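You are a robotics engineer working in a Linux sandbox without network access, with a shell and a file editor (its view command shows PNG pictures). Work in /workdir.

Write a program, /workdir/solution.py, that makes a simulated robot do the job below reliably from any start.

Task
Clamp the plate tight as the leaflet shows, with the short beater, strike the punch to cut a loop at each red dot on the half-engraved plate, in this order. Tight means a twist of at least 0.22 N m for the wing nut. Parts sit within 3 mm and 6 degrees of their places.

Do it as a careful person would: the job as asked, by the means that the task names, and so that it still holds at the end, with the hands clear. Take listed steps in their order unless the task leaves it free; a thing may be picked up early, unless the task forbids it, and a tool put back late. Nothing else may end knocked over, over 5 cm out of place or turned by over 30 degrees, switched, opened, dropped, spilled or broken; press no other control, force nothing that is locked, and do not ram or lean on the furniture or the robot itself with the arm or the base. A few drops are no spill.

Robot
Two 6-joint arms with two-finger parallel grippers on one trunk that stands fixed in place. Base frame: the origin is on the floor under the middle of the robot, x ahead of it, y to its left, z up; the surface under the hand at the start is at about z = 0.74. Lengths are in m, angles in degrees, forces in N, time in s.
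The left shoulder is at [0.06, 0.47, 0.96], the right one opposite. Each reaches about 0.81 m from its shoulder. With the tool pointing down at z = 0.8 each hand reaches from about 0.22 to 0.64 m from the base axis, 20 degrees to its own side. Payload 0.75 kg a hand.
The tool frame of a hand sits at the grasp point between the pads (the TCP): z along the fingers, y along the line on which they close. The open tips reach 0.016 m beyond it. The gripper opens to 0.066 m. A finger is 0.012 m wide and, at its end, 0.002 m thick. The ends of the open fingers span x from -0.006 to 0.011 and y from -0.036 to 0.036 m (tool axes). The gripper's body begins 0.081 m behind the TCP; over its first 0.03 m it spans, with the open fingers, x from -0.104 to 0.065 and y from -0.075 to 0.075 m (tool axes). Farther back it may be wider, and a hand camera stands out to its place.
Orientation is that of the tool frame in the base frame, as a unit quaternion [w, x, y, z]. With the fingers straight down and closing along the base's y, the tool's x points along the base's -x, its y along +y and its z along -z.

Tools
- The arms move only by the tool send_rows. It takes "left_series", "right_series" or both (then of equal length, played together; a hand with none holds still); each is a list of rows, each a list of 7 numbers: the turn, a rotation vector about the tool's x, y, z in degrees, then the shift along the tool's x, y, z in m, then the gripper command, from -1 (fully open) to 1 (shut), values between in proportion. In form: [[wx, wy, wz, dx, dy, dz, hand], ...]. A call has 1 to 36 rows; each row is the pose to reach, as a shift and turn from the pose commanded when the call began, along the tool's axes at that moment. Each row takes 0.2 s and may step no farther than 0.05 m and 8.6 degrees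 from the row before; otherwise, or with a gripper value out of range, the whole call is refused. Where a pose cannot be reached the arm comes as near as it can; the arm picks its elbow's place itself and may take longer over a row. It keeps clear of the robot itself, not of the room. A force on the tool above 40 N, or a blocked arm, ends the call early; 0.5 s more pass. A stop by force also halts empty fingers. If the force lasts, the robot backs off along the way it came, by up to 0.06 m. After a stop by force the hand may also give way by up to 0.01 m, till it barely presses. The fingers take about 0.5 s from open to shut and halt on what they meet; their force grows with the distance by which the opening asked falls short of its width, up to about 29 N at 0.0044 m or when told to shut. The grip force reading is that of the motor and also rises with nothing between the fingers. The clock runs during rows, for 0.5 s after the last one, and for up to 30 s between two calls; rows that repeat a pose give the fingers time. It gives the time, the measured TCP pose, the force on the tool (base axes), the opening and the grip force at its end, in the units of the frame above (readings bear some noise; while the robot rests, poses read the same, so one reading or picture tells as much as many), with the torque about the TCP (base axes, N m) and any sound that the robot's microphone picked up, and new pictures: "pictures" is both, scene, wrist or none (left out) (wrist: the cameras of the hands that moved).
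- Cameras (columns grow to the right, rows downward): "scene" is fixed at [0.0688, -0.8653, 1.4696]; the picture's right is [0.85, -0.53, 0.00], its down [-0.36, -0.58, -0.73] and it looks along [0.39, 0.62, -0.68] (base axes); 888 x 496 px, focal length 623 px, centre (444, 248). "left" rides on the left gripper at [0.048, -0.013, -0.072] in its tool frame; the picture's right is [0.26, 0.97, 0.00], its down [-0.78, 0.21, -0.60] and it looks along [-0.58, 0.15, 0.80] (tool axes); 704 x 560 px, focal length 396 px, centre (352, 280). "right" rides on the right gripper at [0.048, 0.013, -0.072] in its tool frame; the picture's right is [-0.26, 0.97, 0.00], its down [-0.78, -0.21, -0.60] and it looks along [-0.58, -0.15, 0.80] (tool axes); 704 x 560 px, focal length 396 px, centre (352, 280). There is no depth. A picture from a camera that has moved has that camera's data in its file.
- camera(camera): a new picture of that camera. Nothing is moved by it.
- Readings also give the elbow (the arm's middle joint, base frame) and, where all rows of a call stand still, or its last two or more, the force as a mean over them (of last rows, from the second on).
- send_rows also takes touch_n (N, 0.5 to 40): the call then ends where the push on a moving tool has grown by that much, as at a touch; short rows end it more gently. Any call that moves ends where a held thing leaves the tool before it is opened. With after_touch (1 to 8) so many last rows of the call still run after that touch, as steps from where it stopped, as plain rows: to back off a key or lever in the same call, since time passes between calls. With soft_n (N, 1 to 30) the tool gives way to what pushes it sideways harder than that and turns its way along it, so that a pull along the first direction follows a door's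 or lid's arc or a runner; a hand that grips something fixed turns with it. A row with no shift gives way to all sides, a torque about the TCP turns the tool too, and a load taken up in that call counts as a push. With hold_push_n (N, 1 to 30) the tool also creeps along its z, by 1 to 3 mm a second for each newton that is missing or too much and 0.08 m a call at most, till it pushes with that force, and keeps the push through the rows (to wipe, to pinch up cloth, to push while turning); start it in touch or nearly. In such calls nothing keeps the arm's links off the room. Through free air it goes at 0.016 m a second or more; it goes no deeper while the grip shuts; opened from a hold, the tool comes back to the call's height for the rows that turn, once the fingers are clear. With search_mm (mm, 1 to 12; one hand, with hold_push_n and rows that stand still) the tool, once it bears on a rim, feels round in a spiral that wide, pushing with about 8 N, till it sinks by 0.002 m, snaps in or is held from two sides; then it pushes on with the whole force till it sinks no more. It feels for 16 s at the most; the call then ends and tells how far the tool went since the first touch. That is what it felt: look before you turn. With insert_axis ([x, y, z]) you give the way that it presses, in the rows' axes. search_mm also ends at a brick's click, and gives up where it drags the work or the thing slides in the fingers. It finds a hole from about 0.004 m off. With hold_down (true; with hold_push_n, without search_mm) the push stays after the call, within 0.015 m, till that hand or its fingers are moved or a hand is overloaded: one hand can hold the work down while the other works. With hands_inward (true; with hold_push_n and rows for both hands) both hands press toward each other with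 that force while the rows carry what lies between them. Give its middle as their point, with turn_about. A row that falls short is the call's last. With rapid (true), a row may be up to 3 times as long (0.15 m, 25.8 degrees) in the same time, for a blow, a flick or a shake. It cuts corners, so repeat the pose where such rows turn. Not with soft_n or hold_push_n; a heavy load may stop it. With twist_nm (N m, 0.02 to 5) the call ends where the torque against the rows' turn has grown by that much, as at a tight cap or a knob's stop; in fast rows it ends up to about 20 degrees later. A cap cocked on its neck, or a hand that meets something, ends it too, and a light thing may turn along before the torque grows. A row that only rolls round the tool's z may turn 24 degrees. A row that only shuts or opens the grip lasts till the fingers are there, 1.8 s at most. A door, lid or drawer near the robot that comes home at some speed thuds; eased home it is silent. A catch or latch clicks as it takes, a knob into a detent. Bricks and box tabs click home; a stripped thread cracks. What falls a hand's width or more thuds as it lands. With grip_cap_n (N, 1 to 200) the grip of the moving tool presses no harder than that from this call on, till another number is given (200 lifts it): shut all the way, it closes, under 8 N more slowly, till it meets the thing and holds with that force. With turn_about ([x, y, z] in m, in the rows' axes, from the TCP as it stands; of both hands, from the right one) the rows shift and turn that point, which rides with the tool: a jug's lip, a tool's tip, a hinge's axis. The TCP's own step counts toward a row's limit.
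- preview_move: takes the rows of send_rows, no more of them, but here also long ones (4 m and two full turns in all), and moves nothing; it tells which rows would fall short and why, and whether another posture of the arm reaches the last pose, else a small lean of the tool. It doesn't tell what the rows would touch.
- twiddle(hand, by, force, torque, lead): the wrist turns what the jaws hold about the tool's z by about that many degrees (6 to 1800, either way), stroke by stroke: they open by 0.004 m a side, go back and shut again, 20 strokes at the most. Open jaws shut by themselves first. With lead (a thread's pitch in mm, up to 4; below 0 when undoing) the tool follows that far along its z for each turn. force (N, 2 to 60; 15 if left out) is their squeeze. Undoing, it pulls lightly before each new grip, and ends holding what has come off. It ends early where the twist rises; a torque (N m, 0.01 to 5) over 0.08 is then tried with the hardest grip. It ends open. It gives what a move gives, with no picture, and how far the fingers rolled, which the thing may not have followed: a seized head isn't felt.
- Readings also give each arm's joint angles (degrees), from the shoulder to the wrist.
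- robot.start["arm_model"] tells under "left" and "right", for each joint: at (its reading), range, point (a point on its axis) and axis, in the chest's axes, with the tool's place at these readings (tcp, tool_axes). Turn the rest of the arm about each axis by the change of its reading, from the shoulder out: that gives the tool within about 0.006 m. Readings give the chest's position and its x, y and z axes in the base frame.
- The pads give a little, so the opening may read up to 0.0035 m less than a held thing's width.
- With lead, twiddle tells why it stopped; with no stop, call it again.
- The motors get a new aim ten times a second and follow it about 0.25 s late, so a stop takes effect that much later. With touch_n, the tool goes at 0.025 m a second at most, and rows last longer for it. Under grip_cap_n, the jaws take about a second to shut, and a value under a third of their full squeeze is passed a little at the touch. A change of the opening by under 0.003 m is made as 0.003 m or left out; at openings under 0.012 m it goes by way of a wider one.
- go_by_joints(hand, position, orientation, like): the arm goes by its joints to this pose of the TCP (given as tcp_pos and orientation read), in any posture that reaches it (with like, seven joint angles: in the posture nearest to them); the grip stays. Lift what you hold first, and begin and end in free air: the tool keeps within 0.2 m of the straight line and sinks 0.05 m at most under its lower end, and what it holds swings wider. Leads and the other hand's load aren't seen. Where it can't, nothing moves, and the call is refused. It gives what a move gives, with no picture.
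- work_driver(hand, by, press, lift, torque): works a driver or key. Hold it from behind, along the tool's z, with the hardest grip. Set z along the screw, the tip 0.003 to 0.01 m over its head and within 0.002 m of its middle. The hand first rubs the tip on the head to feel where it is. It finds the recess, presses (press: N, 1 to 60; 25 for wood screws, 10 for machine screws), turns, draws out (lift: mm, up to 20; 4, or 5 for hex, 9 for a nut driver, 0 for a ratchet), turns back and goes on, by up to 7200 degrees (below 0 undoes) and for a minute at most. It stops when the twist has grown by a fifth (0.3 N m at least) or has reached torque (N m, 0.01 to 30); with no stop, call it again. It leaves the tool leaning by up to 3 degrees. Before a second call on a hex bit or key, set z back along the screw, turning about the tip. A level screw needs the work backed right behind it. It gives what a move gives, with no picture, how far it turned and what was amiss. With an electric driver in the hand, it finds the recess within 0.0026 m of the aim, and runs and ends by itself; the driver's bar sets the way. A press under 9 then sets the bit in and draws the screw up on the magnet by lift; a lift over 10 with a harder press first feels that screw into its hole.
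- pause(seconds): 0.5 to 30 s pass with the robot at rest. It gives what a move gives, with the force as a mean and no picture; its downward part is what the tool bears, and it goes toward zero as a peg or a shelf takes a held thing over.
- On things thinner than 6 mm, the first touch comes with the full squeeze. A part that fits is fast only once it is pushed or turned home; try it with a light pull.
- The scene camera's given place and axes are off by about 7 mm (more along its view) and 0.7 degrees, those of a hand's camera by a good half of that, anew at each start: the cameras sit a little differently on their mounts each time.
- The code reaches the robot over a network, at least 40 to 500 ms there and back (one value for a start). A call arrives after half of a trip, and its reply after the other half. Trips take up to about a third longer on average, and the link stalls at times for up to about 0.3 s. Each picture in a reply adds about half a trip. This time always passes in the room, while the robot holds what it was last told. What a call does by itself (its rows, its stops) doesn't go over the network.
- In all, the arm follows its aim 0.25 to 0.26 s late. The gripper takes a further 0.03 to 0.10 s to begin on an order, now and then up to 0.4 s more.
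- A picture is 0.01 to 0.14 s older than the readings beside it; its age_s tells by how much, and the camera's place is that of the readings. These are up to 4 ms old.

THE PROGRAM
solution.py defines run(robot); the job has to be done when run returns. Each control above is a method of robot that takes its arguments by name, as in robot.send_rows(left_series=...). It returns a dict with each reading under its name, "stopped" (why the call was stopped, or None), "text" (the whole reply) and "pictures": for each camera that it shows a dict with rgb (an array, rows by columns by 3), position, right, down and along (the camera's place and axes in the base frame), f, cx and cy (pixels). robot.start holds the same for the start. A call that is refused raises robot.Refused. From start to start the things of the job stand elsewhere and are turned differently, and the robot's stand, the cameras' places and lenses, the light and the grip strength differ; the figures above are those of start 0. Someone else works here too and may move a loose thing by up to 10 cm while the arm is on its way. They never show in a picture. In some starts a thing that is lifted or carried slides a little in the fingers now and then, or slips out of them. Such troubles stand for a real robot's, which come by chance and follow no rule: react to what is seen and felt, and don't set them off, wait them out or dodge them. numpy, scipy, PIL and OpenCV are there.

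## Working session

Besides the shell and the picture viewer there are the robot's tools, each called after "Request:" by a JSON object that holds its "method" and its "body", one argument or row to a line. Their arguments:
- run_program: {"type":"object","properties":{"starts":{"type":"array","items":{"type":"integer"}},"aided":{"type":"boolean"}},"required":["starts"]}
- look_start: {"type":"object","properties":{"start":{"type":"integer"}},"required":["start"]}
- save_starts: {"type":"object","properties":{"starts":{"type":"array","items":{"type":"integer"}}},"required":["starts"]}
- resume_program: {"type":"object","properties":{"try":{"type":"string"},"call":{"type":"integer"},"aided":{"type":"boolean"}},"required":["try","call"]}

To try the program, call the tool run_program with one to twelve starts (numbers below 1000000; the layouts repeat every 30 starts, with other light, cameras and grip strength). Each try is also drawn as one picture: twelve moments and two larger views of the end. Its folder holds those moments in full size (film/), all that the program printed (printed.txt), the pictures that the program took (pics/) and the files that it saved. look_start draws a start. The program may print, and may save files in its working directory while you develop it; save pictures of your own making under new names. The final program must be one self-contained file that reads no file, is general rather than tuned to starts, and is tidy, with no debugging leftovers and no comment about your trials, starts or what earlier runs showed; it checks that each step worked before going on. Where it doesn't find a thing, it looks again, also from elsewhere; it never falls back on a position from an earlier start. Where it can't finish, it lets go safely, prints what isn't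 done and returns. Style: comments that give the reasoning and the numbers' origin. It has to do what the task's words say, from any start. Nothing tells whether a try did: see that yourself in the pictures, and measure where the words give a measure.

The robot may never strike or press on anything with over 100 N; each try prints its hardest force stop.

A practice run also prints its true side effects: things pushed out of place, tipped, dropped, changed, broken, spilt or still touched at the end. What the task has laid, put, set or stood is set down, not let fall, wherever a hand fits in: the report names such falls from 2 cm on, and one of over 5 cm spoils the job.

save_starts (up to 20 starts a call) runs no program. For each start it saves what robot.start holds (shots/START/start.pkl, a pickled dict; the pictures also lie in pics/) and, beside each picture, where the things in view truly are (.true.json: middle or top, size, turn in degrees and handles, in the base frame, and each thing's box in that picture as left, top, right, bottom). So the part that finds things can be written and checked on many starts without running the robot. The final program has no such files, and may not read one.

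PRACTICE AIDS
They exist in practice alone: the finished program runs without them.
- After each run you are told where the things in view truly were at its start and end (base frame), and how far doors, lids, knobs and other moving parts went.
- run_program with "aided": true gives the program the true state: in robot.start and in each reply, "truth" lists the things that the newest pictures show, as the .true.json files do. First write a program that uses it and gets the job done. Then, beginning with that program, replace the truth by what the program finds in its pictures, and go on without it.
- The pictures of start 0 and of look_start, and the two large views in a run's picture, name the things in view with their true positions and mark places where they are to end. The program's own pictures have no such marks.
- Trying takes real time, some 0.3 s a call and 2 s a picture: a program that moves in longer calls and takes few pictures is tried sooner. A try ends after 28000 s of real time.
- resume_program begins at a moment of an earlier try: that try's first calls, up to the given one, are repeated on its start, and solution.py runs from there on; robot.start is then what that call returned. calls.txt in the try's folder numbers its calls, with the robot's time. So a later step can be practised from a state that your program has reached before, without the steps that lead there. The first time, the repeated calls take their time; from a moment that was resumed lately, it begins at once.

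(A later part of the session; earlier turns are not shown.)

```bash
cd /workdir && cat src/55_search.py src/70_shop.py
```

```text
# ----------------------------------------------------------------------------------------------
# Finding things. Views are laid onto one level chart; there a coloured thing shows as its
# footprint and a metal one as the circle of its top. Each likely spot is then put to the test
# by fitting the thing's shape to the views.
# ----------------------------------------------------------------------------------------------

def worktop(block):
    """Corners of the table up to the leaflet's back; the block is screwed down on its middle line."""
    return pos(block)[:2] + np.array([[-0.22, -0.615], [0.38, 0.615]])


def resting(shape, T=np.eye(4)):
    """The turn T, with the shape's middle over the origin and its lowest point at height zero."""
    T = shift(-apply(T, shape.middle[None])[0]) @ T
    return shift(0, 0, -apply(T, shape.corners)[:, 2].min()) @ T


class Look:
    """How a sort of thing is recognised.

    `colour`: its redness and yellowness over the table's, and their spread (none for bare metal);
    `period`: the turn after which it looks the same; `rests`: the ways it lies on a level top.
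    """

    def __init__(self, name, count, shape, colour, period, *rests):
        self.name, self.count, self.shape, self.colour, self.period = name, count, shape, colour, period
        self.rests = [resting(shape, T) for T in rests or [np.eye(4)]]

    def likeness(self, F, table):
        """How well features agree with its colour. Where red or green is burnt out, redness or
        yellowness may be higher than they read."""
        off = (F - table)[..., 1:] - self.colour[:2]
        burnt = F @ np.array([[1, 1], [2 / 3, -1 / 3], [1 / 3, 1 / 3]]) > np.log(258)
        off = np.where(burnt & (off < 0), off * [0.2, 0.7], off)
        return np.exp(-0.5 * (off ** 2).sum(-1) / self.colour[2] ** 2)


LOOKS = [
    Look("stand", 1, STAND, (0.15, 0.26, 0.06), 0),
    Look("ring", 1, RING, (0.41, 0.36, 0.08), 0),
    Look("plate", 1, PLATE, None, 360),
    Look("beater", 1, BEATER, (0.26, 0.05, 0.09), 360),
    Look("strap", 3, STRAP, (-0.41, -0.43, 0.16), 180),
    Look("nut", 3, NUT, (0.18, 0.55, 0.16), 360, turn(0, 110), np.eye(4)),
    Look("anvil", 1, ANVIL, None, 0),
    Look("post", 3, POST, None, 0),
]
FALLEN = [
    Look("post", 1, POST, None, 180, turn(1, 90)),
    Look("nut", 1, NUT, (0.18, 0.55, 0.16), 360, turn(0, 99)),     # on its hub alone
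    Look("punch", 1, PUNCH, (-0.65, -0.08, 0.2), 360, turn(1, 87.7)),
]


def correlate(values, kernel):
    return cv2.filter2D(values.astype(np.float32), -1, kernel.astype(np.float32), borderType=cv2.BORDER_CONSTANT)


def under(shape, T, cell):
    """The cells round the origin that lie under a shape."""
    n = int((shape.radius + 12 * MM) / cell)
    x, y = np.mgrid[-n:n + 1, -n:n + 1] * cell
    covered = sum(solid.roof(T, x, y) for solid in shape.solids) > 0
    return covered & (np.hypot(x, y) > shape.hollow[0] * MM) if shape is RING else covered


def footprint(shape, T, cell):
    """A kernel that is positive under a shape and negative in a strip round it, each part summing to one."""
    covered = under(shape, T, cell)
    away = cv2.distanceTransform((~covered).astype(np.uint8), cv2.DIST_L2, 3) * cell
    strip = (away > 4 * MM) & (away < 12 * MM)
    return covered / covered.sum() - 0.7 * strip / strip.sum()


def contour(shape, T, cell):
    """A kernel that answers to `edge_directions` along a shape's footprint."""
    covered = cv2.GaussianBlur(under(shape, T, cell).astype(np.float32), (0, 0), 0.9)
    kernel = (np.gradient(covered, axis=0) + 1j * np.gradient(covered, axis=1)) ** 2
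    return kernel / abs(kernel).sum()


def mosaic(chart, views, others, measure):
    """The mean over the views of some measure of their features, with zero where none sees the chart."""
    total, weight = 0, 0.01
    for view in views:
        F, seen = chart.lay(view, others)
        if seen.any():
            total, weight = total + measure(F, view.arm.table_colour) * seen, weight + seen
    return total / weight + np.zeros(chart.points.shape[:2])


def edge_directions(F, table):
    """Edges as complex numbers of twice their normal's angle, so that either contrast adds up."""
    F = cv2.GaussianBlur(F - table, (0, 0), 0.7) * [1, 2, 1.5]
    g = np.gradient(F, axis=0) + 1j * np.gradient(F, axis=1)
    return (g ** 2).sum(-1) / ((abs(g) ** 2).sum(-1) + 0.035 ** 2)


def likely_spots(views, look, rest, area, level, others):
    """Poses where a thing may lie in one way, the likeliest first."""
    height, margin = apply(rest, look.shape.corners)[:, 2].max(), np.array([[-0.02], [0.02]])
    yaws = np.arange(0, look.period, 10) if look.period and look.shape is not PLATE else [0]
    if look.colour:
        chart = Chart(*area + margin, level + 0.7 * height, 2 * MM)
        like = mosaic(chart, views, others, look.likeness)
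        scores = np.array([correlate(like, footprint(look.shape, turn(2, yaw) @ rest, chart.cell)) for yaw in yaws])
    else:
        # A cylinder is seen by the rim of its top, or by its flanks if it lies.
        chart = Chart(*area + margin, level + (height - 0.5 * MM if len(yaws) == 1 else height / 2), 1.25 * MM)
        edges = mosaic(chart, views, others, edge_directions)
        kernels = [contour(look.shape, turn(2, yaw) @ rest, chart.cell) for yaw in yaws]
        scores = 1.5 * np.array([correlate(edges.real, k.real) + correlate(edges.imag, k.imag) for k in kernels])
    score = scores.max(0) * ((chart.points[..., :2] > area[0]) & (chart.points[..., :2] < area[1])).all(-1)
    while score.max() > 0.12:
        at = np.unravel_index(np.argmax(score), score.shape)
        spot = chart.points[at]
        yield shift(spot[0], spot[1], level) @ turn(2, yaws[scores[:, at[0], at[1]].argmax()]) @ rest, score.max()
        score[np.linalg.norm(chart.points - spot, axis=-1) < min(look.shape.radius, 0.04)] = 0


def clearest(views, shape, T, others, count=3):
    """The few views that show most of a thing."""
    def worth(view):
        points = apply(T, shape.corners[::len(shape.corners) // 24 + 1])
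        shown = (view.inside(view.project(points), 4) & ~view.hidden(points, others)).mean()
        return max(shown - 0.3, 0) / np.linalg.norm(pos(view.camera) - points.mean(0))
    worths = np.array([worth(view) for view in views])
    return [views[k] for k in np.argsort(-worths)[:count] if worths[k] > 0]


def dots_heading(views, T):
    """The turn of a plate about its middle that brings its three dots onto the reddest spots."""
    turns = np.arange(0, 360, 2.0)
    points = apply(T @ turn(2, turns), DOTS).reshape(-1, 3)
    score = np.zeros(len(turns))
    for view in views:
        uv = view.project(points)
        red = cv2.dilate(features(view.image)[..., 1] - view.arm.table_colour[1], np.ones((7, 7)))
        score += (np.clip(sample(red, uv) - 0.35, -0.1, 0.3) * (view.inside(uv) & ~view.hidden(points))).reshape(-1, 3).sum(1)
    return turns[np.argmax(np.convolve(np.r_[score[-1], score, score[0]], np.ones(3), "valid"))], score.max()


def examine(views, look, guess, others, dropped):
    """The best fit of a thing near a guessed pose. If it was dropped, it may lean on something."""
    views = clearest(views, look.shape, guess, others)
    if not views:
        return Fit(guess, 0.0, 0, None)
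    spin = 15 if look.period else 0.01
    prior = freedom([8, 8, 1.5], [0.5, 0.5, spin])
    reach = 7 * MM * views[0].f / np.linalg.norm(pos(views[0].camera) - pos(guess))
    reaches = np.round(np.geomspace(reach, 3, 5))
    middle = apply(guess, look.shape.middle[None])[0]
    if look.name == "plate":
        guess = fit_shape(views, look.shape, guess, prior, reaches, others).pose
        heading_, seen = dots_heading(views, guess)
        guess = guess @ turn(2, heading_)
        if seen < 0.3:
            return Fit(guess, 0.0, 0, None)
    elif look.period == 360:
        # A footprint says little about which way round a thing lies.
        starts = about(middle, turn(2, np.arange(0, 360, 30 if look.name == "nut" else 180))) @ guess
        guess = max((fit_shape(views[:2], look.shape, T, prior, reaches[::2], others) for T in starts),
                    key=lambda fit: fit.match).pose

    def judged(prior):
        # Far from the block the views disagree by a millimetre or two, so each is judged on its own.
        fit, near = fit_shape(views, look.shape, guess, prior, reaches, others), freedom([1.5] * 3, [0.5, 0.5, 2])
        fit.match = np.mean([fit_shape([view], look.shape, fit.pose, near, (5, 3), others).match for view in views])
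        return fit

    fit = judged(prior)
    if dropped and len(views) > 1 and fit.match < 0.6:
        leaning = judged(freedom([8, 8, 8], [15, 15, spin]))
        if leaning.match > fit.match + 0.15:
            return leaning
    return fit


def search(views, look, standing, count, area, base=None, dropped=False):
    """Up to `count` things of one sort that are not among those known to be standing there.

    `base`: shape and pose of the block or the plate, to search on that instead of the table.
    """
    level = TABLE if base is None else base[1][2, 3] + PLATE_FLOOR * MM * (base[0] is PLATE)
    others = [(solid, T) for shape, T in standing for solid in shape.solids
              if apply(T, solid.corners)[:, 2].max() > level + 2 * MM and (base is None or T is not base[1] or shape is BLOCK)]
    found = []
    for rest in look.rests:
        tried = 0
        for guess, score in likely_spots(views, look, rest, area, level, others):
            middle = apply(guess, look.shape.middle[None])[0]
            core = np.array([middle, [*middle[:2], level + 6 * MM]])
            if (any(solid.depth(apply(inv(T), core)).min() < 4 * MM for solid, T in others)
                    or base and np.linalg.norm((middle - pos(base[1]))[:2]) > base[0].radius):
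                continue
            found.append(examine(views, look, guess, others, dropped))
            found[-1].rank = found[-1].match + 0.4 * score
            tried += 1
            if tried >= count + (8 if look.name == "post" else 2):
                break
    best = []
    for fit in sorted(found, key=lambda fit: -fit.rank):
        middle = pos(fit.pose @ shift(look.shape.middle))
        if fit.match > 0.3 and all(np.linalg.norm(middle - pos(f.pose @ shift(look.shape.middle))) > 0.016 for f in best):
            best.append(fit)
    return best[:count]


def table_colour(views, block):
    """The table's features as one camera shows them; most of what is round the block is table."""
    chart = Chart(*worktop(block), TABLE, 0.01)
    beside = np.linalg.norm(chart.points - pos(block), axis=-1) > BLOCK.radius + 0.02
    return np.median(np.concatenate([F[seen & beside] for F, seen in map(chart.lay, views)]), 0)


def spot_leaflet(views, block):
    """The leaflet, which leans on a stand behind the block, by its white lower edge."""
    chart = Chart(pos(block)[:2] + (0.1, -0.42), pos(block)[:2] + (0.38, 0.42), TABLE + 4 * MM, 2 * MM)
    white = mosaic(chart, views, [(solid, block) for solid in BLOCK.solids],
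                   lambda F, table: np.clip((F - table)[..., 0] / 0.45, 0, 1) * (abs((F - table)[..., 1] + 0.03) < 0.1) - 0.5)
    cells = np.stack(np.broadcast_arrays(*np.mgrid[-125:126, -125:126], 0), -1) * 2.0
    yaws, scores = np.arange(-24, 24.1, 1.5), []
    for yaw in yaws:
        x, y = np.moveaxis(cells @ turn(2, yaw)[:3, :3], -1, 0)[:2]
        kernel = (abs(x) < 20) * (abs(y) < 240) * np.where((x > 0) & (abs(y) < 210), 1, -1)
        scores.append(correlate(white, kernel / abs(kernel).sum()))
    k = np.argmax(np.max(scores, (1, 2)))
    return shift(*chart.peak(scores[k])[:2], TABLE) @ turn(2, yaws[k]) if scores[k].max() > 0.1 else None


# ----------------------------------------------------------------------------------------------
# The workplace: what stands where, and safe ways between postures
# ----------------------------------------------------------------------------------------------

PARKED = np.array([0, -25, 115, 0, 80, 0.0])    # folded back, high over the arm's own side
# Swing of the hand from the way it reaches, pitch, lean and distance of the views of the block.
CALIBRATION_VIEWS = [(-20, -5, 0, 0.4), (-58, 5, 10, 0.29), (68, -10, -20, 0.25), (-12, 15, -10, 0.21),
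                     (-95, -15, 15, 0.23)]
# Middles of the views of the table (y towards the arm's own side); they overlap by half.
SWEEP = [(0.66, 0.14), (0.68, 0.33), (0.62, 0.52), (0.42, 0.54), (0.42, 0.38), (0.4, 0.2)]


class Thing:
    def __init__(self, name, shape, pose):
        self.name, self.shape, self.pose = name, shape, pose
        self.placed = False

    @property
    def middle(self):
        return apply(self.pose, self.shape.middle[None])[0]

    @property
    def round(self):
        """Whether it looks the same however it is turned on the spot."""
        return self.name in ("anvil", "ring", "post", "stand", "punch") and abs(self.pose[2, 2]) > 0.9


def hand_skin(arm, opening):
    """Points on a hand and on what it holds, in the tool's frame."""
    load = [arm.hold.load] if arm.hold else []
    return np.concatenate([BODY_SKIN, finger_points(opening)[::3], *load])


class Shop:
    def __init__(self, robot):
        self.arms = {side: Arm(robot, side) for side in SIDES}
        self.calibration = Calibration(self.arms)
        self.things = []
        self.waiting, self.in_the_way = None, []    # an arm that stays over the block, and its shapes
        self.rng = np.random.default_rng(0)

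    @property
    def block(self):
        return self.calibration.block

    def standing(self, *without):
        block = [] if self.block is None else [(BLOCK, self.block)]
        without += tuple(arm.hold.thing for arm in self.arms.values() if arm.hold)
        return block + [(t.shape, t.pose) for t in self.things if t not in without]

    def named(self, name):
        return [thing for thing in self.things if thing.name == name]

    def hold_on(self, thing):
        return next((arm.hold for arm in self.arms.values() if arm.hold and arm.hold.thing is thing), None)

    def in_stand(self, punch):
        return (not self.hold_on(punch) and punch.round
                and np.linalg.norm(pos(punch.pose) - pos(self.named("stand")[0].pose)) < 0.02)

    def terrain(self, *without):
        return Terrain(self.standing(*without) + self.in_the_way)

    def solids(self, near, *without, block=True):
        """What may hide something near a point from a hand camera. The plate is open to what lies in it."""
        return [(solid, T) for shape, T in self.standing(*without)[not block:] for solid in shape.solids
                if 0.075 * (shape is PLATE) <= np.linalg.norm(apply(T, shape.middle[None])[0] - near) < shape.radius + 0.25]

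    def park(self, arm):
        if abs(arm.q - PARKED).max() > 5:
            self.travel(arm, PARKED)

    def end_waiting(self):
        """Frees the arm that stays over the block, once the other is out of its way."""
        for arm in self.arms.values():
            if self.waiting not in (None, arm):
                self.park(arm)
        self.waiting, self.in_the_way = None, []

    def travel(self, arm, goal, terrain=None, margin=0.02):
        """Goes up, across and down to a posture, no higher than is needed to clear everything."""
        for other in self.arms.values():
            if other not in (arm, self.waiting) and abs(goal - PARKED).max() > 5:
                self.park(other)
        terrain, skin = terrain or self.terrain(), hand_skin(arm, arm.opening)
        start, end = arm.tool, fk(arm.side, goal)
        ways = []

        def consider(first, across, last):
            stops = [first[-1], *across, last[0]]
            path = np.concatenate([np.linspace(a, b, 40) for a, b in zip(stops, stops[1:])])
            ways.append((terrain.gap(terrain.wide, fk(arm.side, path), skin).min(), first, across, last))
            return ways[-1][0]

        for height in TABLE + np.array([0, 0.08, 0.11, 0.14, 0.17, 0.21, 0.26, 0.32, 0.38]):
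            first = arm.line(start, shift((height - start[2, 3]) * EZ) @ start, 0.04) if height > start[2, 3] else [arm.q]
            last = [goal]
            for k in range(int(np.ceil((height - end[2, 3]) / 0.04))):
                last.insert(0, posture(arm.side, shift(min(0.04 * k + 0.04, height - end[2, 3]) * EZ) @ end, last[0]))
            if consider(first, [], last) > margin:
                break
        # Where the other arm is too tall to go over, detours round it are tried at random.
        if max(way[0] for way in ways) < 0:
            for _, first, _, last in 30 * ways[3:]:
                via = np.clip(self.rng.normal((first[-1] + last[0]) / 2, 20), Q_LOW, Q_HIGH)
                if consider(first, [via], last) > margin / 2:
                    break
        gap, first, across, last = max(ways, key=lambda way: way[0])
        if gap < 0:
            raise Failed("there is no clear way for the arm")
        if across: dbg("DETOUR", len(ways), gap)
        arm.follow(first + across + last, 0.03 if arm.hold else 0.044)

    # -- looking about --

    def peek(self, arm, target, distance, swing=0.0, pitch=-15, lean=0.0):
        """A view of a point from some distance, with the hand swung round by so many degrees."""
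        outward = unit((target - SHOULDER[arm.side]) * [1, 1, 0])
        T = viewpoint(arm, target, distance, heading(outward) + swing, pitch, lean)
        terrain, skin = self.terrain(), hand_skin(arm, MAX_OPENING)
        # What is too far for a view from above is looked at more and more from the side.
        for tip in range(0, 70, 3):
            tipped = about(target, twist(np.r_[0, 0, 0, np.radians(tip) * np.cross(outward, EZ)])) @ T
            if joint_room(ik(arm.side, tipped)) > 3 and terrain.gap(terrain.wide, tipped[None], skin)[0] > 0.03:
                self.travel(arm, ik(arm.side, tipped), terrain)
                return [arm.look()]
        return []

    def calibrate(self, arm):
        """Looks at the block from postures that differ in every joint, till five views agree."""
        views, sighted, side = [], 0, np.sign(-SHOULDER[arm.side][1])
        for k, (swing, pitch, lean, distance) in enumerate(2 * CALIBRATION_VIEWS):
            known = self.block is not None
            target = pos(self.block) if known else np.array([0.47, 0, BLOCK_TOP])
            for view in self.peek(arm, target, distance + 0.01 * k, side * (swing + 4 * k), pitch, side * lean):
                views.append(view)
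                fit = spot_block(view, target if known else None)
                if fit:
                    self.calibration.add(view, fit)
                    sighted += 1
            if sighted >= 5 or (sighted == 4 and k >= 4):
                break
        if sighted < 3:
            raise Failed(f"the {arm.side} camera does not find the block")
        mount = spot_fingers(views)
        if mount:
            self.calibration.mounts[arm.side] = mount
            self.calibration.solve()
        return views

    def sweep(self, arm, swing=0.0):
        """Views that cover an arm's half of the table; shut fingers hide less of them."""
        arm.open_to(0)
        side = np.sign(SHOULDER[arm.side][1])
        return [view for x, y in SWEEP for view in self.peek(arm, np.array([x, side * y, TABLE]), 0.34, swing)]

    def nearest_arm(self, point):
        return self.arms[nearest_side(point)]

    def find(self, looks, count, views, near=None):
        """Poses of things not yet known. Doubtful ones get a closer look, missing ones a wider search.
        A thing that went astray `near` some point may also lie on the block or in the plate."""
        astray, standing = near is not None, self.standing()
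        bases = [None] + [base for base in standing if astray and base[0] in (BLOCK, PLATE)]
        for attempt in range(6):
            close = astray and attempt < 3
            area, fits = worktop(self.block), []
            if close:
                area = np.clip([near[:2] - 0.16, near[:2] + 0.16], *area)
            for look, base in itertools.product(looks, bases):
                patch = area if base is None else np.clip(pos(base[1])[:2] + np.array([[-1], [1]]) * base[0].radius, *area)
                if (patch[1] - patch[0]).min() > 0.02:
                    fits += search(views, look, standing, count, patch, base, astray)
            fits = sorted(fits, key=lambda fit: -fit.rank)[:count]
            doubtful = [fit for fit in fits if fit.match < (0.48 if attempt else 0.6)]
            dbg("find", looks[0].name, attempt, [round(f.match, 2) for f in fits], *([pos(fits[0].pose) * 1e3, fits[0].pose[2, :3]] if astray and fits else []))
            if len(fits) == count and not doubtful:
                return [fit.pose for fit in fits]
            swing = (70, -70, 0)[attempt % 3]
            for fit in doubtful:
                views += self.peek(self.nearest_arm(pos(fit.pose)), pos(fit.pose), 0.2, swing, 0)
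            if close:
                views += self.peek(self.nearest_arm(near), near, 0.33, swing)
            elif len(fits) < count or attempt % 2:
                for arm in self.arms.values():
                    views += self.sweep(arm, swing)
        raise Failed(f"a {looks[0].name} was not found")

    def survey(self):
        """Calibrates both arms and finds everything on the table."""
        for arm in self.arms.values():
            arm.anchor(PARKED)
        views = []
        for arm in reversed(self.arms.values()):
            own = self.calibrate(arm)
            own += self.sweep(arm)
            arm.table_colour = table_colour(own, self.block)
            views += own
        for view in views:
            view.locate()
        leaflet = spot_leaflet(views, self.block)
        if leaflet is not None:
            self.things.append(Thing("leaflet", LEAFLET, leaflet))
        for look in LOOKS:
            self.things += [Thing(look.name, look.shape, T) for T in self.find([look], look.count, views)]
            if look.name == "stand":
                self.things.append(Thing("punch", PUNCH, self.things[-1].pose @ shift(0, 0, PUNCH_IN_STAND)))

    def find_again(self, thing):
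        """Looks for a thing that was moved or has slipped away, first round where it was."""
        near, arm = np.append(thing.middle[:2], TABLE + 0.02), self.nearest_arm(thing.middle)
        gone = [thing] + [t for t in self.named("punch") if thing.name == "stand" and self.in_stand(t)]
        self.things = [t for t in self.things if t not in gone]
        arm.open_to(0)
        try:
            looks = [look for look in LOOKS + FALLEN if look.name == thing.name]
            views = self.peek(arm, near, 0.33) + self.peek(arm, near, 0.25, -60, 0)
            before, thing.pose = thing.pose, self.find(looks, 1, views, near)[0]
            for punch in gone[1:]:
                punch.pose = shift(pos(thing.pose) - pos(before)) @ punch.pose
        finally:
            self.things += gone
```

```bash
cd /workdir && cat src/60_plan.py src/90_run.py
```

```text
# ----------------------------------------------------------------------------------------------
# Planning. The far side of the block is at the very end of both arms' reach, so the way a part
# is taken decides whether it can be put there; where no grip suits both ends it is set down and
# taken anew.
# ----------------------------------------------------------------------------------------------

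def disc(radius):
    return cv2.getStructuringElement(cv2.MORPH_ELLIPSE, (2 * radius + 1, 2 * radius + 1))


class Terrain:
    """The height of all that stands on the table, by the millimetre.

    What is above it can also be reached from straight above, so one test covers the way in too.
    """
    CORNER, SIZE = np.array([0.1, -0.85]), np.array([900, 1700])

    def __init__(self, things, aim=2):
        """`aim`: mm by which the hand may be off when it is lined up with care; else that is 7."""
        height = np.full(self.SIZE, TABLE, np.float32)
        for shape, T in [(TRUNK, np.eye(4))] + things:
            for solid in shape.solids:
                cells = (apply(T, solid.corners)[:, :2] - self.CORNER) / MM
                low, high = (np.clip(c, 0, self.SIZE).astype(int) for c in (cells.min(0), cells.max(0) + 2))
                x, y = np.mgrid[low[0]:high[0], low[1]:high[1]] * MM + self.CORNER[:, None, None]
                top = solid.roof(T, x, y)
                if shape.hollow:
                    inside = np.hypot(x - T[0, 3], y - T[1, 3]) < shape.hollow[0] * MM
                    top[inside] = T[2, 3] + shape.hollow[1] * MM
                patch = height[low[0]:high[0], low[1]:high[1]]
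                np.maximum(patch, top, out=patch)
        self.tight, self.wide = cv2.dilate(height, disc(aim)), cv2.dilate(height, disc(7))

    def gap(self, heights, T, points):
        """For each pose, how far the lowest of these points is above the ground under it."""
        gaps = []
        for first in range(0, len(T), 500):
            P = apply(T[first:first + 500].astype(np.float32), points.astype(np.float32))
            i, j = (np.clip((P[..., k] - self.CORNER[k]) / MM + 0.5, 0, self.SIZE[k] - 1).astype(int)
                    for k in (0, 1))
            gaps.append((P[..., 2] - heights[i, j]).min(-1))
        return np.concatenate(gaps) if gaps else np.zeros(0)


FINGER_SKIN = cover(FINGER, 5 * MM)
BODY_SKIN = np.concatenate([cover(solid, 14 * MM) for solid in HAND_BODY])


def finger_points(*openings):
    return np.concatenate([apply(T, FINGER_SKIN) for opening in openings for T in both_fingers(opening)])


def pose_costs(side, T, terrain, openings, load, lift=0.04):
    """How awkward each tool pose is: about 0 with room all round, infinite if it cannot be had."""
    flat = T.reshape(-1, 4, 4)
    costs = np.full(len(flat), np.inf)
    # At full stretch a degree of shoulder or elbow is worth under a millimetre, which `posture` makes up for.
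    spare = np.array([0, -1.3, 4, 0, 0, 0])
    room = joint_room(ik(side, flat) + spare)
    k = np.flatnonzero(room > 1.5)
    room = np.minimum(room[k], joint_room(ik(side, shift(lift * EZ) @ flat[k]) + spare) + 1)
    k, room = k[room > 1.5], room[room > 1.5]
    fingers = finger_points(*openings)
    corners = np.concatenate([solid.corners for solid in HAND_BODY])
    for heights, points, least in ((terrain.tight, corners, 2), (terrain.tight, fingers, 0.4),
                                   (terrain.wide, BODY_SKIN, 2)):
        gap = terrain.gap(heights, flat[k], points)
        k, room, gap = (a[gap > least * MM] for a in (k, room, gap))
    costs[k] = (2 * np.exp(-room / 7) + np.exp(-gap / (6 * MM))
                + 0.8 * (terrain.gap(terrain.wide, flat[k], fingers) < 0)
                + (2.5 * np.maximum(0.5 - lifting_reserve(side, ik(side, flat[k]), load), 0)) ** 2)
    return costs.reshape(T.shape[:-2])


def pinch(point, yaw, pitch, depth):
    """Tool pose that has `point` (mm) between the pads, `depth` mm beyond the TCP."""
    return shift(np.array(point) * MM) @ pointing(yaw, pitch) @ shift(-PAD_X, 0, -depth * MM)


def settling(shape, lean=0, rest=np.eye(4)):
    """A part that is put down leaning about x rocks on its lowest edge into a rest: both poses."""
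    put, settled = resting(shape, turn(0, lean) @ rest), resting(shape, rest)
    edge = shape.corners[apply(put, shape.corners)[:, 2] < 0.1 * MM].mean(0)
    return put, shift(apply(put - settled, edge[None])[0] * [1, 1, 0]) @ settled


class Kind:
    """How a sort of part is handled.

    `grips`: (tool pose in the part's frame, cost); `width`: what the fingers span in them;
    `alike`: turns that leave it looking the same; `rests`: the ways to put it on the table;
    `play`: mm and degrees by which it may sit off the grip, along and about the tool's axes.
    """

    def __init__(self, name, shape, mass, width, grips, alike, rests=None, play=((3, 1, 3), (2, 6, 2))):
        self.name, self.shape, self.mass, self.width = name, shape, mass, width * MM
        self.grips, self.grip_costs = (np.array(column) for column in zip(*grips))
        self.alike, self.rests = np.reshape(alike, (-1, 4, 4)), rests or [settling(shape)]
        self.play, self.held_shape = play, shape
        self.wide = min(self.width + 14 * MM, MAX_OPENING)      # opening on the way to it
        self.loose = self.width + 5 * MM                        # opening that lets it go
        self.exact = True

    def rough(self, pose, roll, opening):
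        """Grips for a part that no hand can take squarely: the open fingers straddle it askew,
        and turn it as they shut. That is good enough to bring it nearer."""
        foot = shift(*apply(pose, self.shape.middle[None])[0, :2], apply(pose, self.shape.corners)[:, 2].min())
        lying = inv(foot) @ pose
        outward = heading(pos(pose) - SHOULDER[nearest_side(pos(pose))])
        yaw, pitch, along, aside, z = np.array(list(itertools.product(
            outward + np.arange(-90, 90, 5), PITCHES[4:], range(-15, 6, 5), range(-8, 9, 4), (5, 6.5, 9, 10.5)))).T
        grips = (turn(2, yaw) @ shift(along * MM, aside * MM, z * MM) @ pointing(0, pitch) @ turn(2, roll)
                 @ shift(-PAD_X, 0, -15 * MM))
        square = np.unique((lying @ self.alike[:, None] @ self.grips)[..., :3, 1].reshape(-1, 3).round(2), axis=0)
        askew = np.degrees(np.arccos(np.minimum(abs(square @ grips[:, :3, 1].T).max(0), 1)))
        grips = inv(lying) @ grips
        costs = steep(pitch) + (askew / 45) ** 2 + (along / 12) ** 2 + abs(aside) / 12 + (z - 5) / 3
        # The part has to lie between the middles of the pads.
        skin = np.concatenate([cover(solid, 5 * MM) for solid in self.shape.solids])
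        between = abs(apply(inv(grips), skin)[..., ::2] - (PAD_X, 6 * MM)).max(-1) < 6 * MM
        keep = between.sum(1) >= 4
        rough = Kind(self.name, self.shape, self.mass, 8, zip(grips[keep], costs[keep]), np.eye(4), [(lying, lying)])
        rough.wide, rough.loose, rough.exact = opening, MAX_OPENING, False
        return rough


SMALL_PARTS = ("post", "strap", "nut")
ROUND = turn(2, np.arange(0, 360, 7.5))
HALF_TURN = turn(2, [0, 180])
PITCHES = (-40, -30, -20, -10, 0, 10, 20, 30, 38, 44, 48, 52, 56, 60)


def steep(pitch):
    """A steep hand is the stiffest. Tipped backward, its camera looks straight down and misses the foot."""
    return (pitch / 55) ** 2 + np.maximum(-pitch, 0) / 25


KINDS = {kind.name: kind for kind in (
    Kind("anvil", ANVIL, 0.28, 50, [(pinch((0, 0, z), 0, p, 10), steep(p) + (z - 13) / 4)
                                    for p in PITCHES for z in (13, 14.5, 16)], ROUND),
    Kind("ring", RING, 0.1, 17.5, [(pinch((0, 63.2, 12.5), yaw, p, 11), 3 * steep(p))
                                   for p in PITCHES[1:] for yaw in (0, 180)], ROUND),
    Kind("plate", PLATE, 0.35, 4, [(turn(2, a) @ shift(0, 82 * MM, 20 * MM) @ turn(0, -lean) @ pinch((0, 0, 0), yaw, p, 8),
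                                    3 * steep(p) + abs(lean - 12) / 15)
                                   for a in range(0, 360, 6) for p in (-20, 0, 20) for yaw in (0, 180)
                                   for lean in (4, 12)], np.eye(4),
         play=((0.7, 0.7, 0.05), (0.1, 0.1, 1))),   # only a short arc of its rim is seen in the hand
    Kind("post", POST, 0.08, 18, [(pinch((0, 0, z), 0, p, d), steep(p) + (z - 27) / 20 + (d - 6) / 12)
                                  for p in PITCHES for z, d in ((27, 6), (33, 9), (36, 12))],
         [ROUND, about(POST.middle, turn(0, 180)) @ ROUND]),
    Kind("strap", STRAP, 0.05, 18, [(pinch((x, 0, z), 0, p, 11), steep(p) + (x / 25) ** 2 + (z - 7) / 5)
                                    for p in PITCHES for x in (-26, -18, -9, 0, 9, 18) for z in (7, 8.5)], HALF_TURN),
    Kind("nut", NUT, 0.03, 41, [(pinch((0, 0, 18), 90, p, d), (d - 7) / 8)
                                for p in range(-180, 180, 5) for d in (7, 13, 15)], HALF_TURN,
         [settling(NUT, a) for a in (0, 20, -20, 28, -28)] + 2 * [settling(NUT, 0, turn(0, 110))]),
)}


class Station:
    """A place where a part is taken or put: for each arm and grip, the best way to hold it there."""

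    def __init__(self, kind, poses, terrain, openings, slack=None):
        """`poses`: the part's poses that will do; `slack`: what each costs beyond the rest."""
        self.poses = (np.reshape(poses, (-1, 1, 4, 4)) @ kind.alike).reshape(-1, 4, 4)
        tools = self.poses[None] @ kind.grips[:, None]
        costs = np.array([pose_costs(side, tools, terrain, openings, kind.mass) for side in SIDES])
        costs += 0.5 * (angle_between(tools[..., :3, 2], -EZ) / 55) ** 2
        if slack is not None:
            costs += np.repeat(slack, len(kind.alike))
        self.choice, self.costs = costs.argmin(-1), costs.min(-1)
        self.least = (self.costs + kind.grip_costs).min()
        self.settle = None                      # on the table: how the part moves once it is let go


class Move:
    """One arm takes a part at one pose and puts it at another, in one grip."""

    def __init__(self, kind, first, second):
        costs = first.costs + second.costs + kind.grip_costs
        best = np.unravel_index(np.argmin(costs), costs.shape)
        self.cost, self.side, self.grip = costs[best], SIDES[best[0]], kind.grips[best[1]]
        self.start, self.end = first.poses[first.choice[best]], second.poses[second.choice[best]]
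        self.kind, self.settle = kind, second.settle


def parking_stations(kind, terrain, block, rng):
    """Random free patches of the table, each as a place to put a part and a place to take it from."""
    room = int(kind.shape.radius / MM) + 16     # a finger still fits beside its neighbours
    patch = disc(room) > 0
    for _ in range(20000):
        spot = rng.uniform((worktop(block)[0, 0] + room * MM, -0.48), (0.6, 0.45))
        if rng.random() < 0.4:
            spot[1] = rng.normal(0, 0.12)       # both arms reach the middle
        i, j = ((spot - terrain.CORNER) / MM).astype(int)
        heights = terrain.tight[i - room:i + room + 1, j - room:j + room + 1]
        if heights.shape == patch.shape and heights[patch].max() < TABLE + MM:
            site = shift(*spot, TABLE) @ turn(2, rng.uniform(0, 360))
            put, settled = site @ np.array(kind.rests[rng.integers(len(kind.rests))])
            station = Station(kind, put, terrain, (kind.width, kind.loose))
            station.settle, station.settled = settled @ inv(put), settled
            if np.isfinite(station.least):
                yield station


REGRASP = 2.5                                   # cost of setting a part down on the way


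def plan_move(kind, start, goal, terrain, block, rng):
    """The first move of the cheapest chain that brings a part from one station to another."""
    best = Move(kind, start, goal)
    cost, stops = best.cost, []
    for put in parking_stations(kind, terrain, block, rng):
        if cost < start.least + goal.least + REGRASP + 0.03 * len(stops) or len(stops) >= 250:
            break
        put.again = Station(kind, put.settled, terrain, (kind.width, kind.wide))
        put.reach, put.rest = Move(kind, start, put), Move(kind, put.again, goal).cost + REGRASP
        chains = [(put, put.rest)]
        for other in stops:
            chains += [(a, (a.again.costs + b.costs + kind.grip_costs).min() + REGRASP + b.rest)
                       for a, b in ((put, other), (other, put))]
        for first, rest in chains:
            if first.reach.cost + rest < cost:
                best, cost = first.reach, first.reach.cost + rest
        stops.append(put)
    best.total, best.searched = cost, len(stops)
    return best if np.isfinite(cost) else None


def plan_fetch(kind, pose, terrain, with_part, block, rng):
    """A move that brings a part to a patch where a hand has it easy; in a rough grip if need be."""
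    # The wider the fingers, the surer a rough grip; but the block or the leaflet may leave no room for them.
    # Rolled a little, the hand lifts one side of its body over the block's edge.
    ways = (kind.rough(pose, roll, opening * MM) for roll in (0, 22, -22) for opening in (66, 52, 42, 34))
    # A nut on its side is too low for that; its wings slip under the fingers.
    askew = kind.name in SMALL_PARTS and not (kind.name == "nut" and pose[2, 2] < 0.9)
    for way in itertools.chain([kind], ways if askew else ()):
        start = Station(way, pose, terrain if way.exact else with_part, (way.width, way.wide)[not way.exact:])
        if start.least < (4 if way.exact else np.inf):
            break
    else:
        return None
    if not way.exact:                           # only the best few grips are tried at the patches
        keep = np.argsort((start.costs + way.grip_costs).min(0))[:12]
        way.grips, way.grip_costs = way.grips[keep], way.grip_costs[keep]
        start = Station(way, pose, with_part, (way.wide,))
    moves = []
    for put in itertools.islice(parking_stations(way, terrain, block, rng), 80):
        move = Move(way, start, put)
        reach = np.linalg.norm((pos(move.end) - SHOULDER[move.side])[:2])
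        move.cost += (3 * np.linalg.norm(pos(move.end) - pos(pose)) + 20 * max(reach - 0.5, 0)
                      + abs(heading((move.end @ inv(pose))[:3, 0])) / 200)
        moves.append(move)
    best = min(moves, key=lambda move: move.cost, default=None)
    return best if best and np.isfinite(best.cost) else None


RAKE_OPENING = 6 * MM                           # a narrow gap between the fingers keeps the part in the middle


def plan_rake(kind, pose, terrain, block, rng):
    """For a part that no grip suits: a way to sweep it nearer, or out from behind the block, with the
    fingers as low as they can go. Random sweeps are tried, and then more and more like the best."""
    corners, fingers = apply(pose, kind.shape.corners), finger_points(RAKE_OPENING)
    top, alone = corners[:, 2].max(), Terrain([(kind.shape, pose)], 0)
    crest = corners[corners[:, 2] > top - 6 * MM].mean(0)

    def judge(side, tries):
        veer, swing, pitch, roll, back, aside, length = tries.T
        # Frames under the crest, with x along the way that the part is to go.
        frames = shift(*crest[:2], TABLE) @ turn(2, heading(SHOULDER[side] - crest) + veer)
        tools = frames @ shift(-back, aside, 0) @ pointing(180 + swing - veer, pitch) @ turn(2, roll) @ shift(-FINGER_END)
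        k = np.flatnonzero(joint_room(ik(side, shift(5 * MM * EZ) @ tools)) > -3)
        frames, ways = frames[k], length[k, None] * frames[k, :3, 0]
        path = shift(np.linspace(0, ways, 5)) @ tools[k]
        # The fingers pass 1.5 mm over all else, but may press on the part with 2 mm of overtravel.
        room = [terrain.gap(terrain.tight, T, fingers) - 1.5 * MM for T in path]
        path = shift(0, 0, -np.min(room + [alone.gap(alone.tight, path[0], fingers) + 2 * MM], 0)) @ path
        # The fingers have to come down below the crest on both sides of its line.
        x, y, z = np.moveaxis(apply(inv(frames) @ path[0], fingers[fingers[:, 2] > -20 * MM]), -1, 0)
        bites = [np.where(abs(y - line) < 3 * MM, top - TABLE - z, 0) for line in (5 * MM, -5 * MM)]
        bite = np.minimum(*np.max(bites, -1))
        idle = -np.where(np.maximum(*bites) > 0, x, -1).max(-1) - 8 * MM
        # A finger's tapering side pushes the part ahead as well, by about 0.4 of the way, till it is past the tip.
        ahead, drift = unit(path[0, :, :3, 2] * [1, 1, 0]), 0.4 * abs(np.sin(np.radians(swing - veer)))[k]
        past = ((pos(path[0] @ shift(FINGER_END)) - crest) * ahead).sum(-1)
        travel = np.minimum(length[k] - np.maximum(idle, 0), np.maximum(past, 0) / (drift + 0.05))
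        moves = travel[:, None] * (frames[:, :3, 0] + drift[:, None] * ahead)
        places = crest + np.array([0 * moves, moves])
        remote = (np.linalg.norm(places - SHOULDER[side], axis=-1)
                  - 0.5 * np.minimum(np.linalg.norm(places - pos(block), axis=-1), 0.23))
        gain = remote[0] - remote[1]
        # The part needs bare table to move on.
        free = np.min([terrain.gap(terrain.tight, shift(s * moves + MM * EZ) @ pose, kind.shape.corners[::3])
                       for s in (0.33, 0.66, 1)], 0) > 0
        good = np.flatnonzero((bite > 0) & (idle < 0.02) & free)
        costs = (pose_costs(side, path[:, good], terrain, (RAKE_OPENING,), 0, 0.02).max(0, initial=0)
                 + (5 * np.exp(-bite / (7 * MM)) + 4 * np.exp(-gain / 0.03) + (roll[k] / 100) ** 2 + 3 * length[k])[good])
        return [SimpleNamespace(cost=cost, side=side, recipe=tries[k[i]], tool=path[0, i], way=ways[i], move=moves[i], bite=bite[i], gain=gain[i])
                for i, cost in zip(good, costs) if np.isfinite(cost)]

    low, high = np.array([(-100, -40, 15, -75, 0, -0.025, 0.03), (100, 40, 60, 75, 0.035, 0.025, 0.09)])
    best = [sweep for side in SIDES for sweep in judge(side, rng.uniform(low, high, (20000, 7)))]
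    for spread in (0.12, 0.08, 0.05, 0.03, 0.02, 0.01):
        best = sorted(best, key=lambda sweep: sweep.cost)[:12]
        best += [sweep for old in best
                 for sweep in judge(old.side, np.clip(rng.normal(old.recipe, spread * (high - low), (100, 7)), low, high))]
    useful = [sweep for sweep in best if sweep.bite > 4 * MM and sweep.gain > 0.015]
    return min(useful, key=lambda sweep: sweep.cost, default=None)


# ----------------------------------------------------------------------------------------------
# The job
# ----------------------------------------------------------------------------------------------

def let_go(shop):
    """Puts back whatever the hands hold, and takes them out of the way."""
    for arm in sorted(2 * list(shop.arms.values()), key=lambda arm: arm is shop.waiting):
        try:
            if arm.hold and arm.hold.thing.name == "punch":
                return_punch(arm.hold, arm.hold.origin)
            elif arm.hold:
                put_back(arm.hold)
            shop.park(arm)
        except Failed as trouble:
            get_clear(shop, trouble)


def run(robot):
    shop, places = Shop(robot), leaflet_places()
    to_do = ["put the clamp together", "tighten the wing nuts", "cut the loops and put the tools back"]
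    try:
        shop.survey()
        fetch_early(shop, places)
        for place in places:
            fit_part(shop, place)
        to_do.pop(0)
        tighten_clamp(shop, places)
        to_do.pop(0)
        Chasing(shop).finish()
        to_do.pop(0)
    except Failed as trouble:
        dbg("GIVE UP", trouble)
        note("giving up:", trouble)
    let_go(shop)
    note("not done: " + "; ".join(to_do) if to_do else "done")
```

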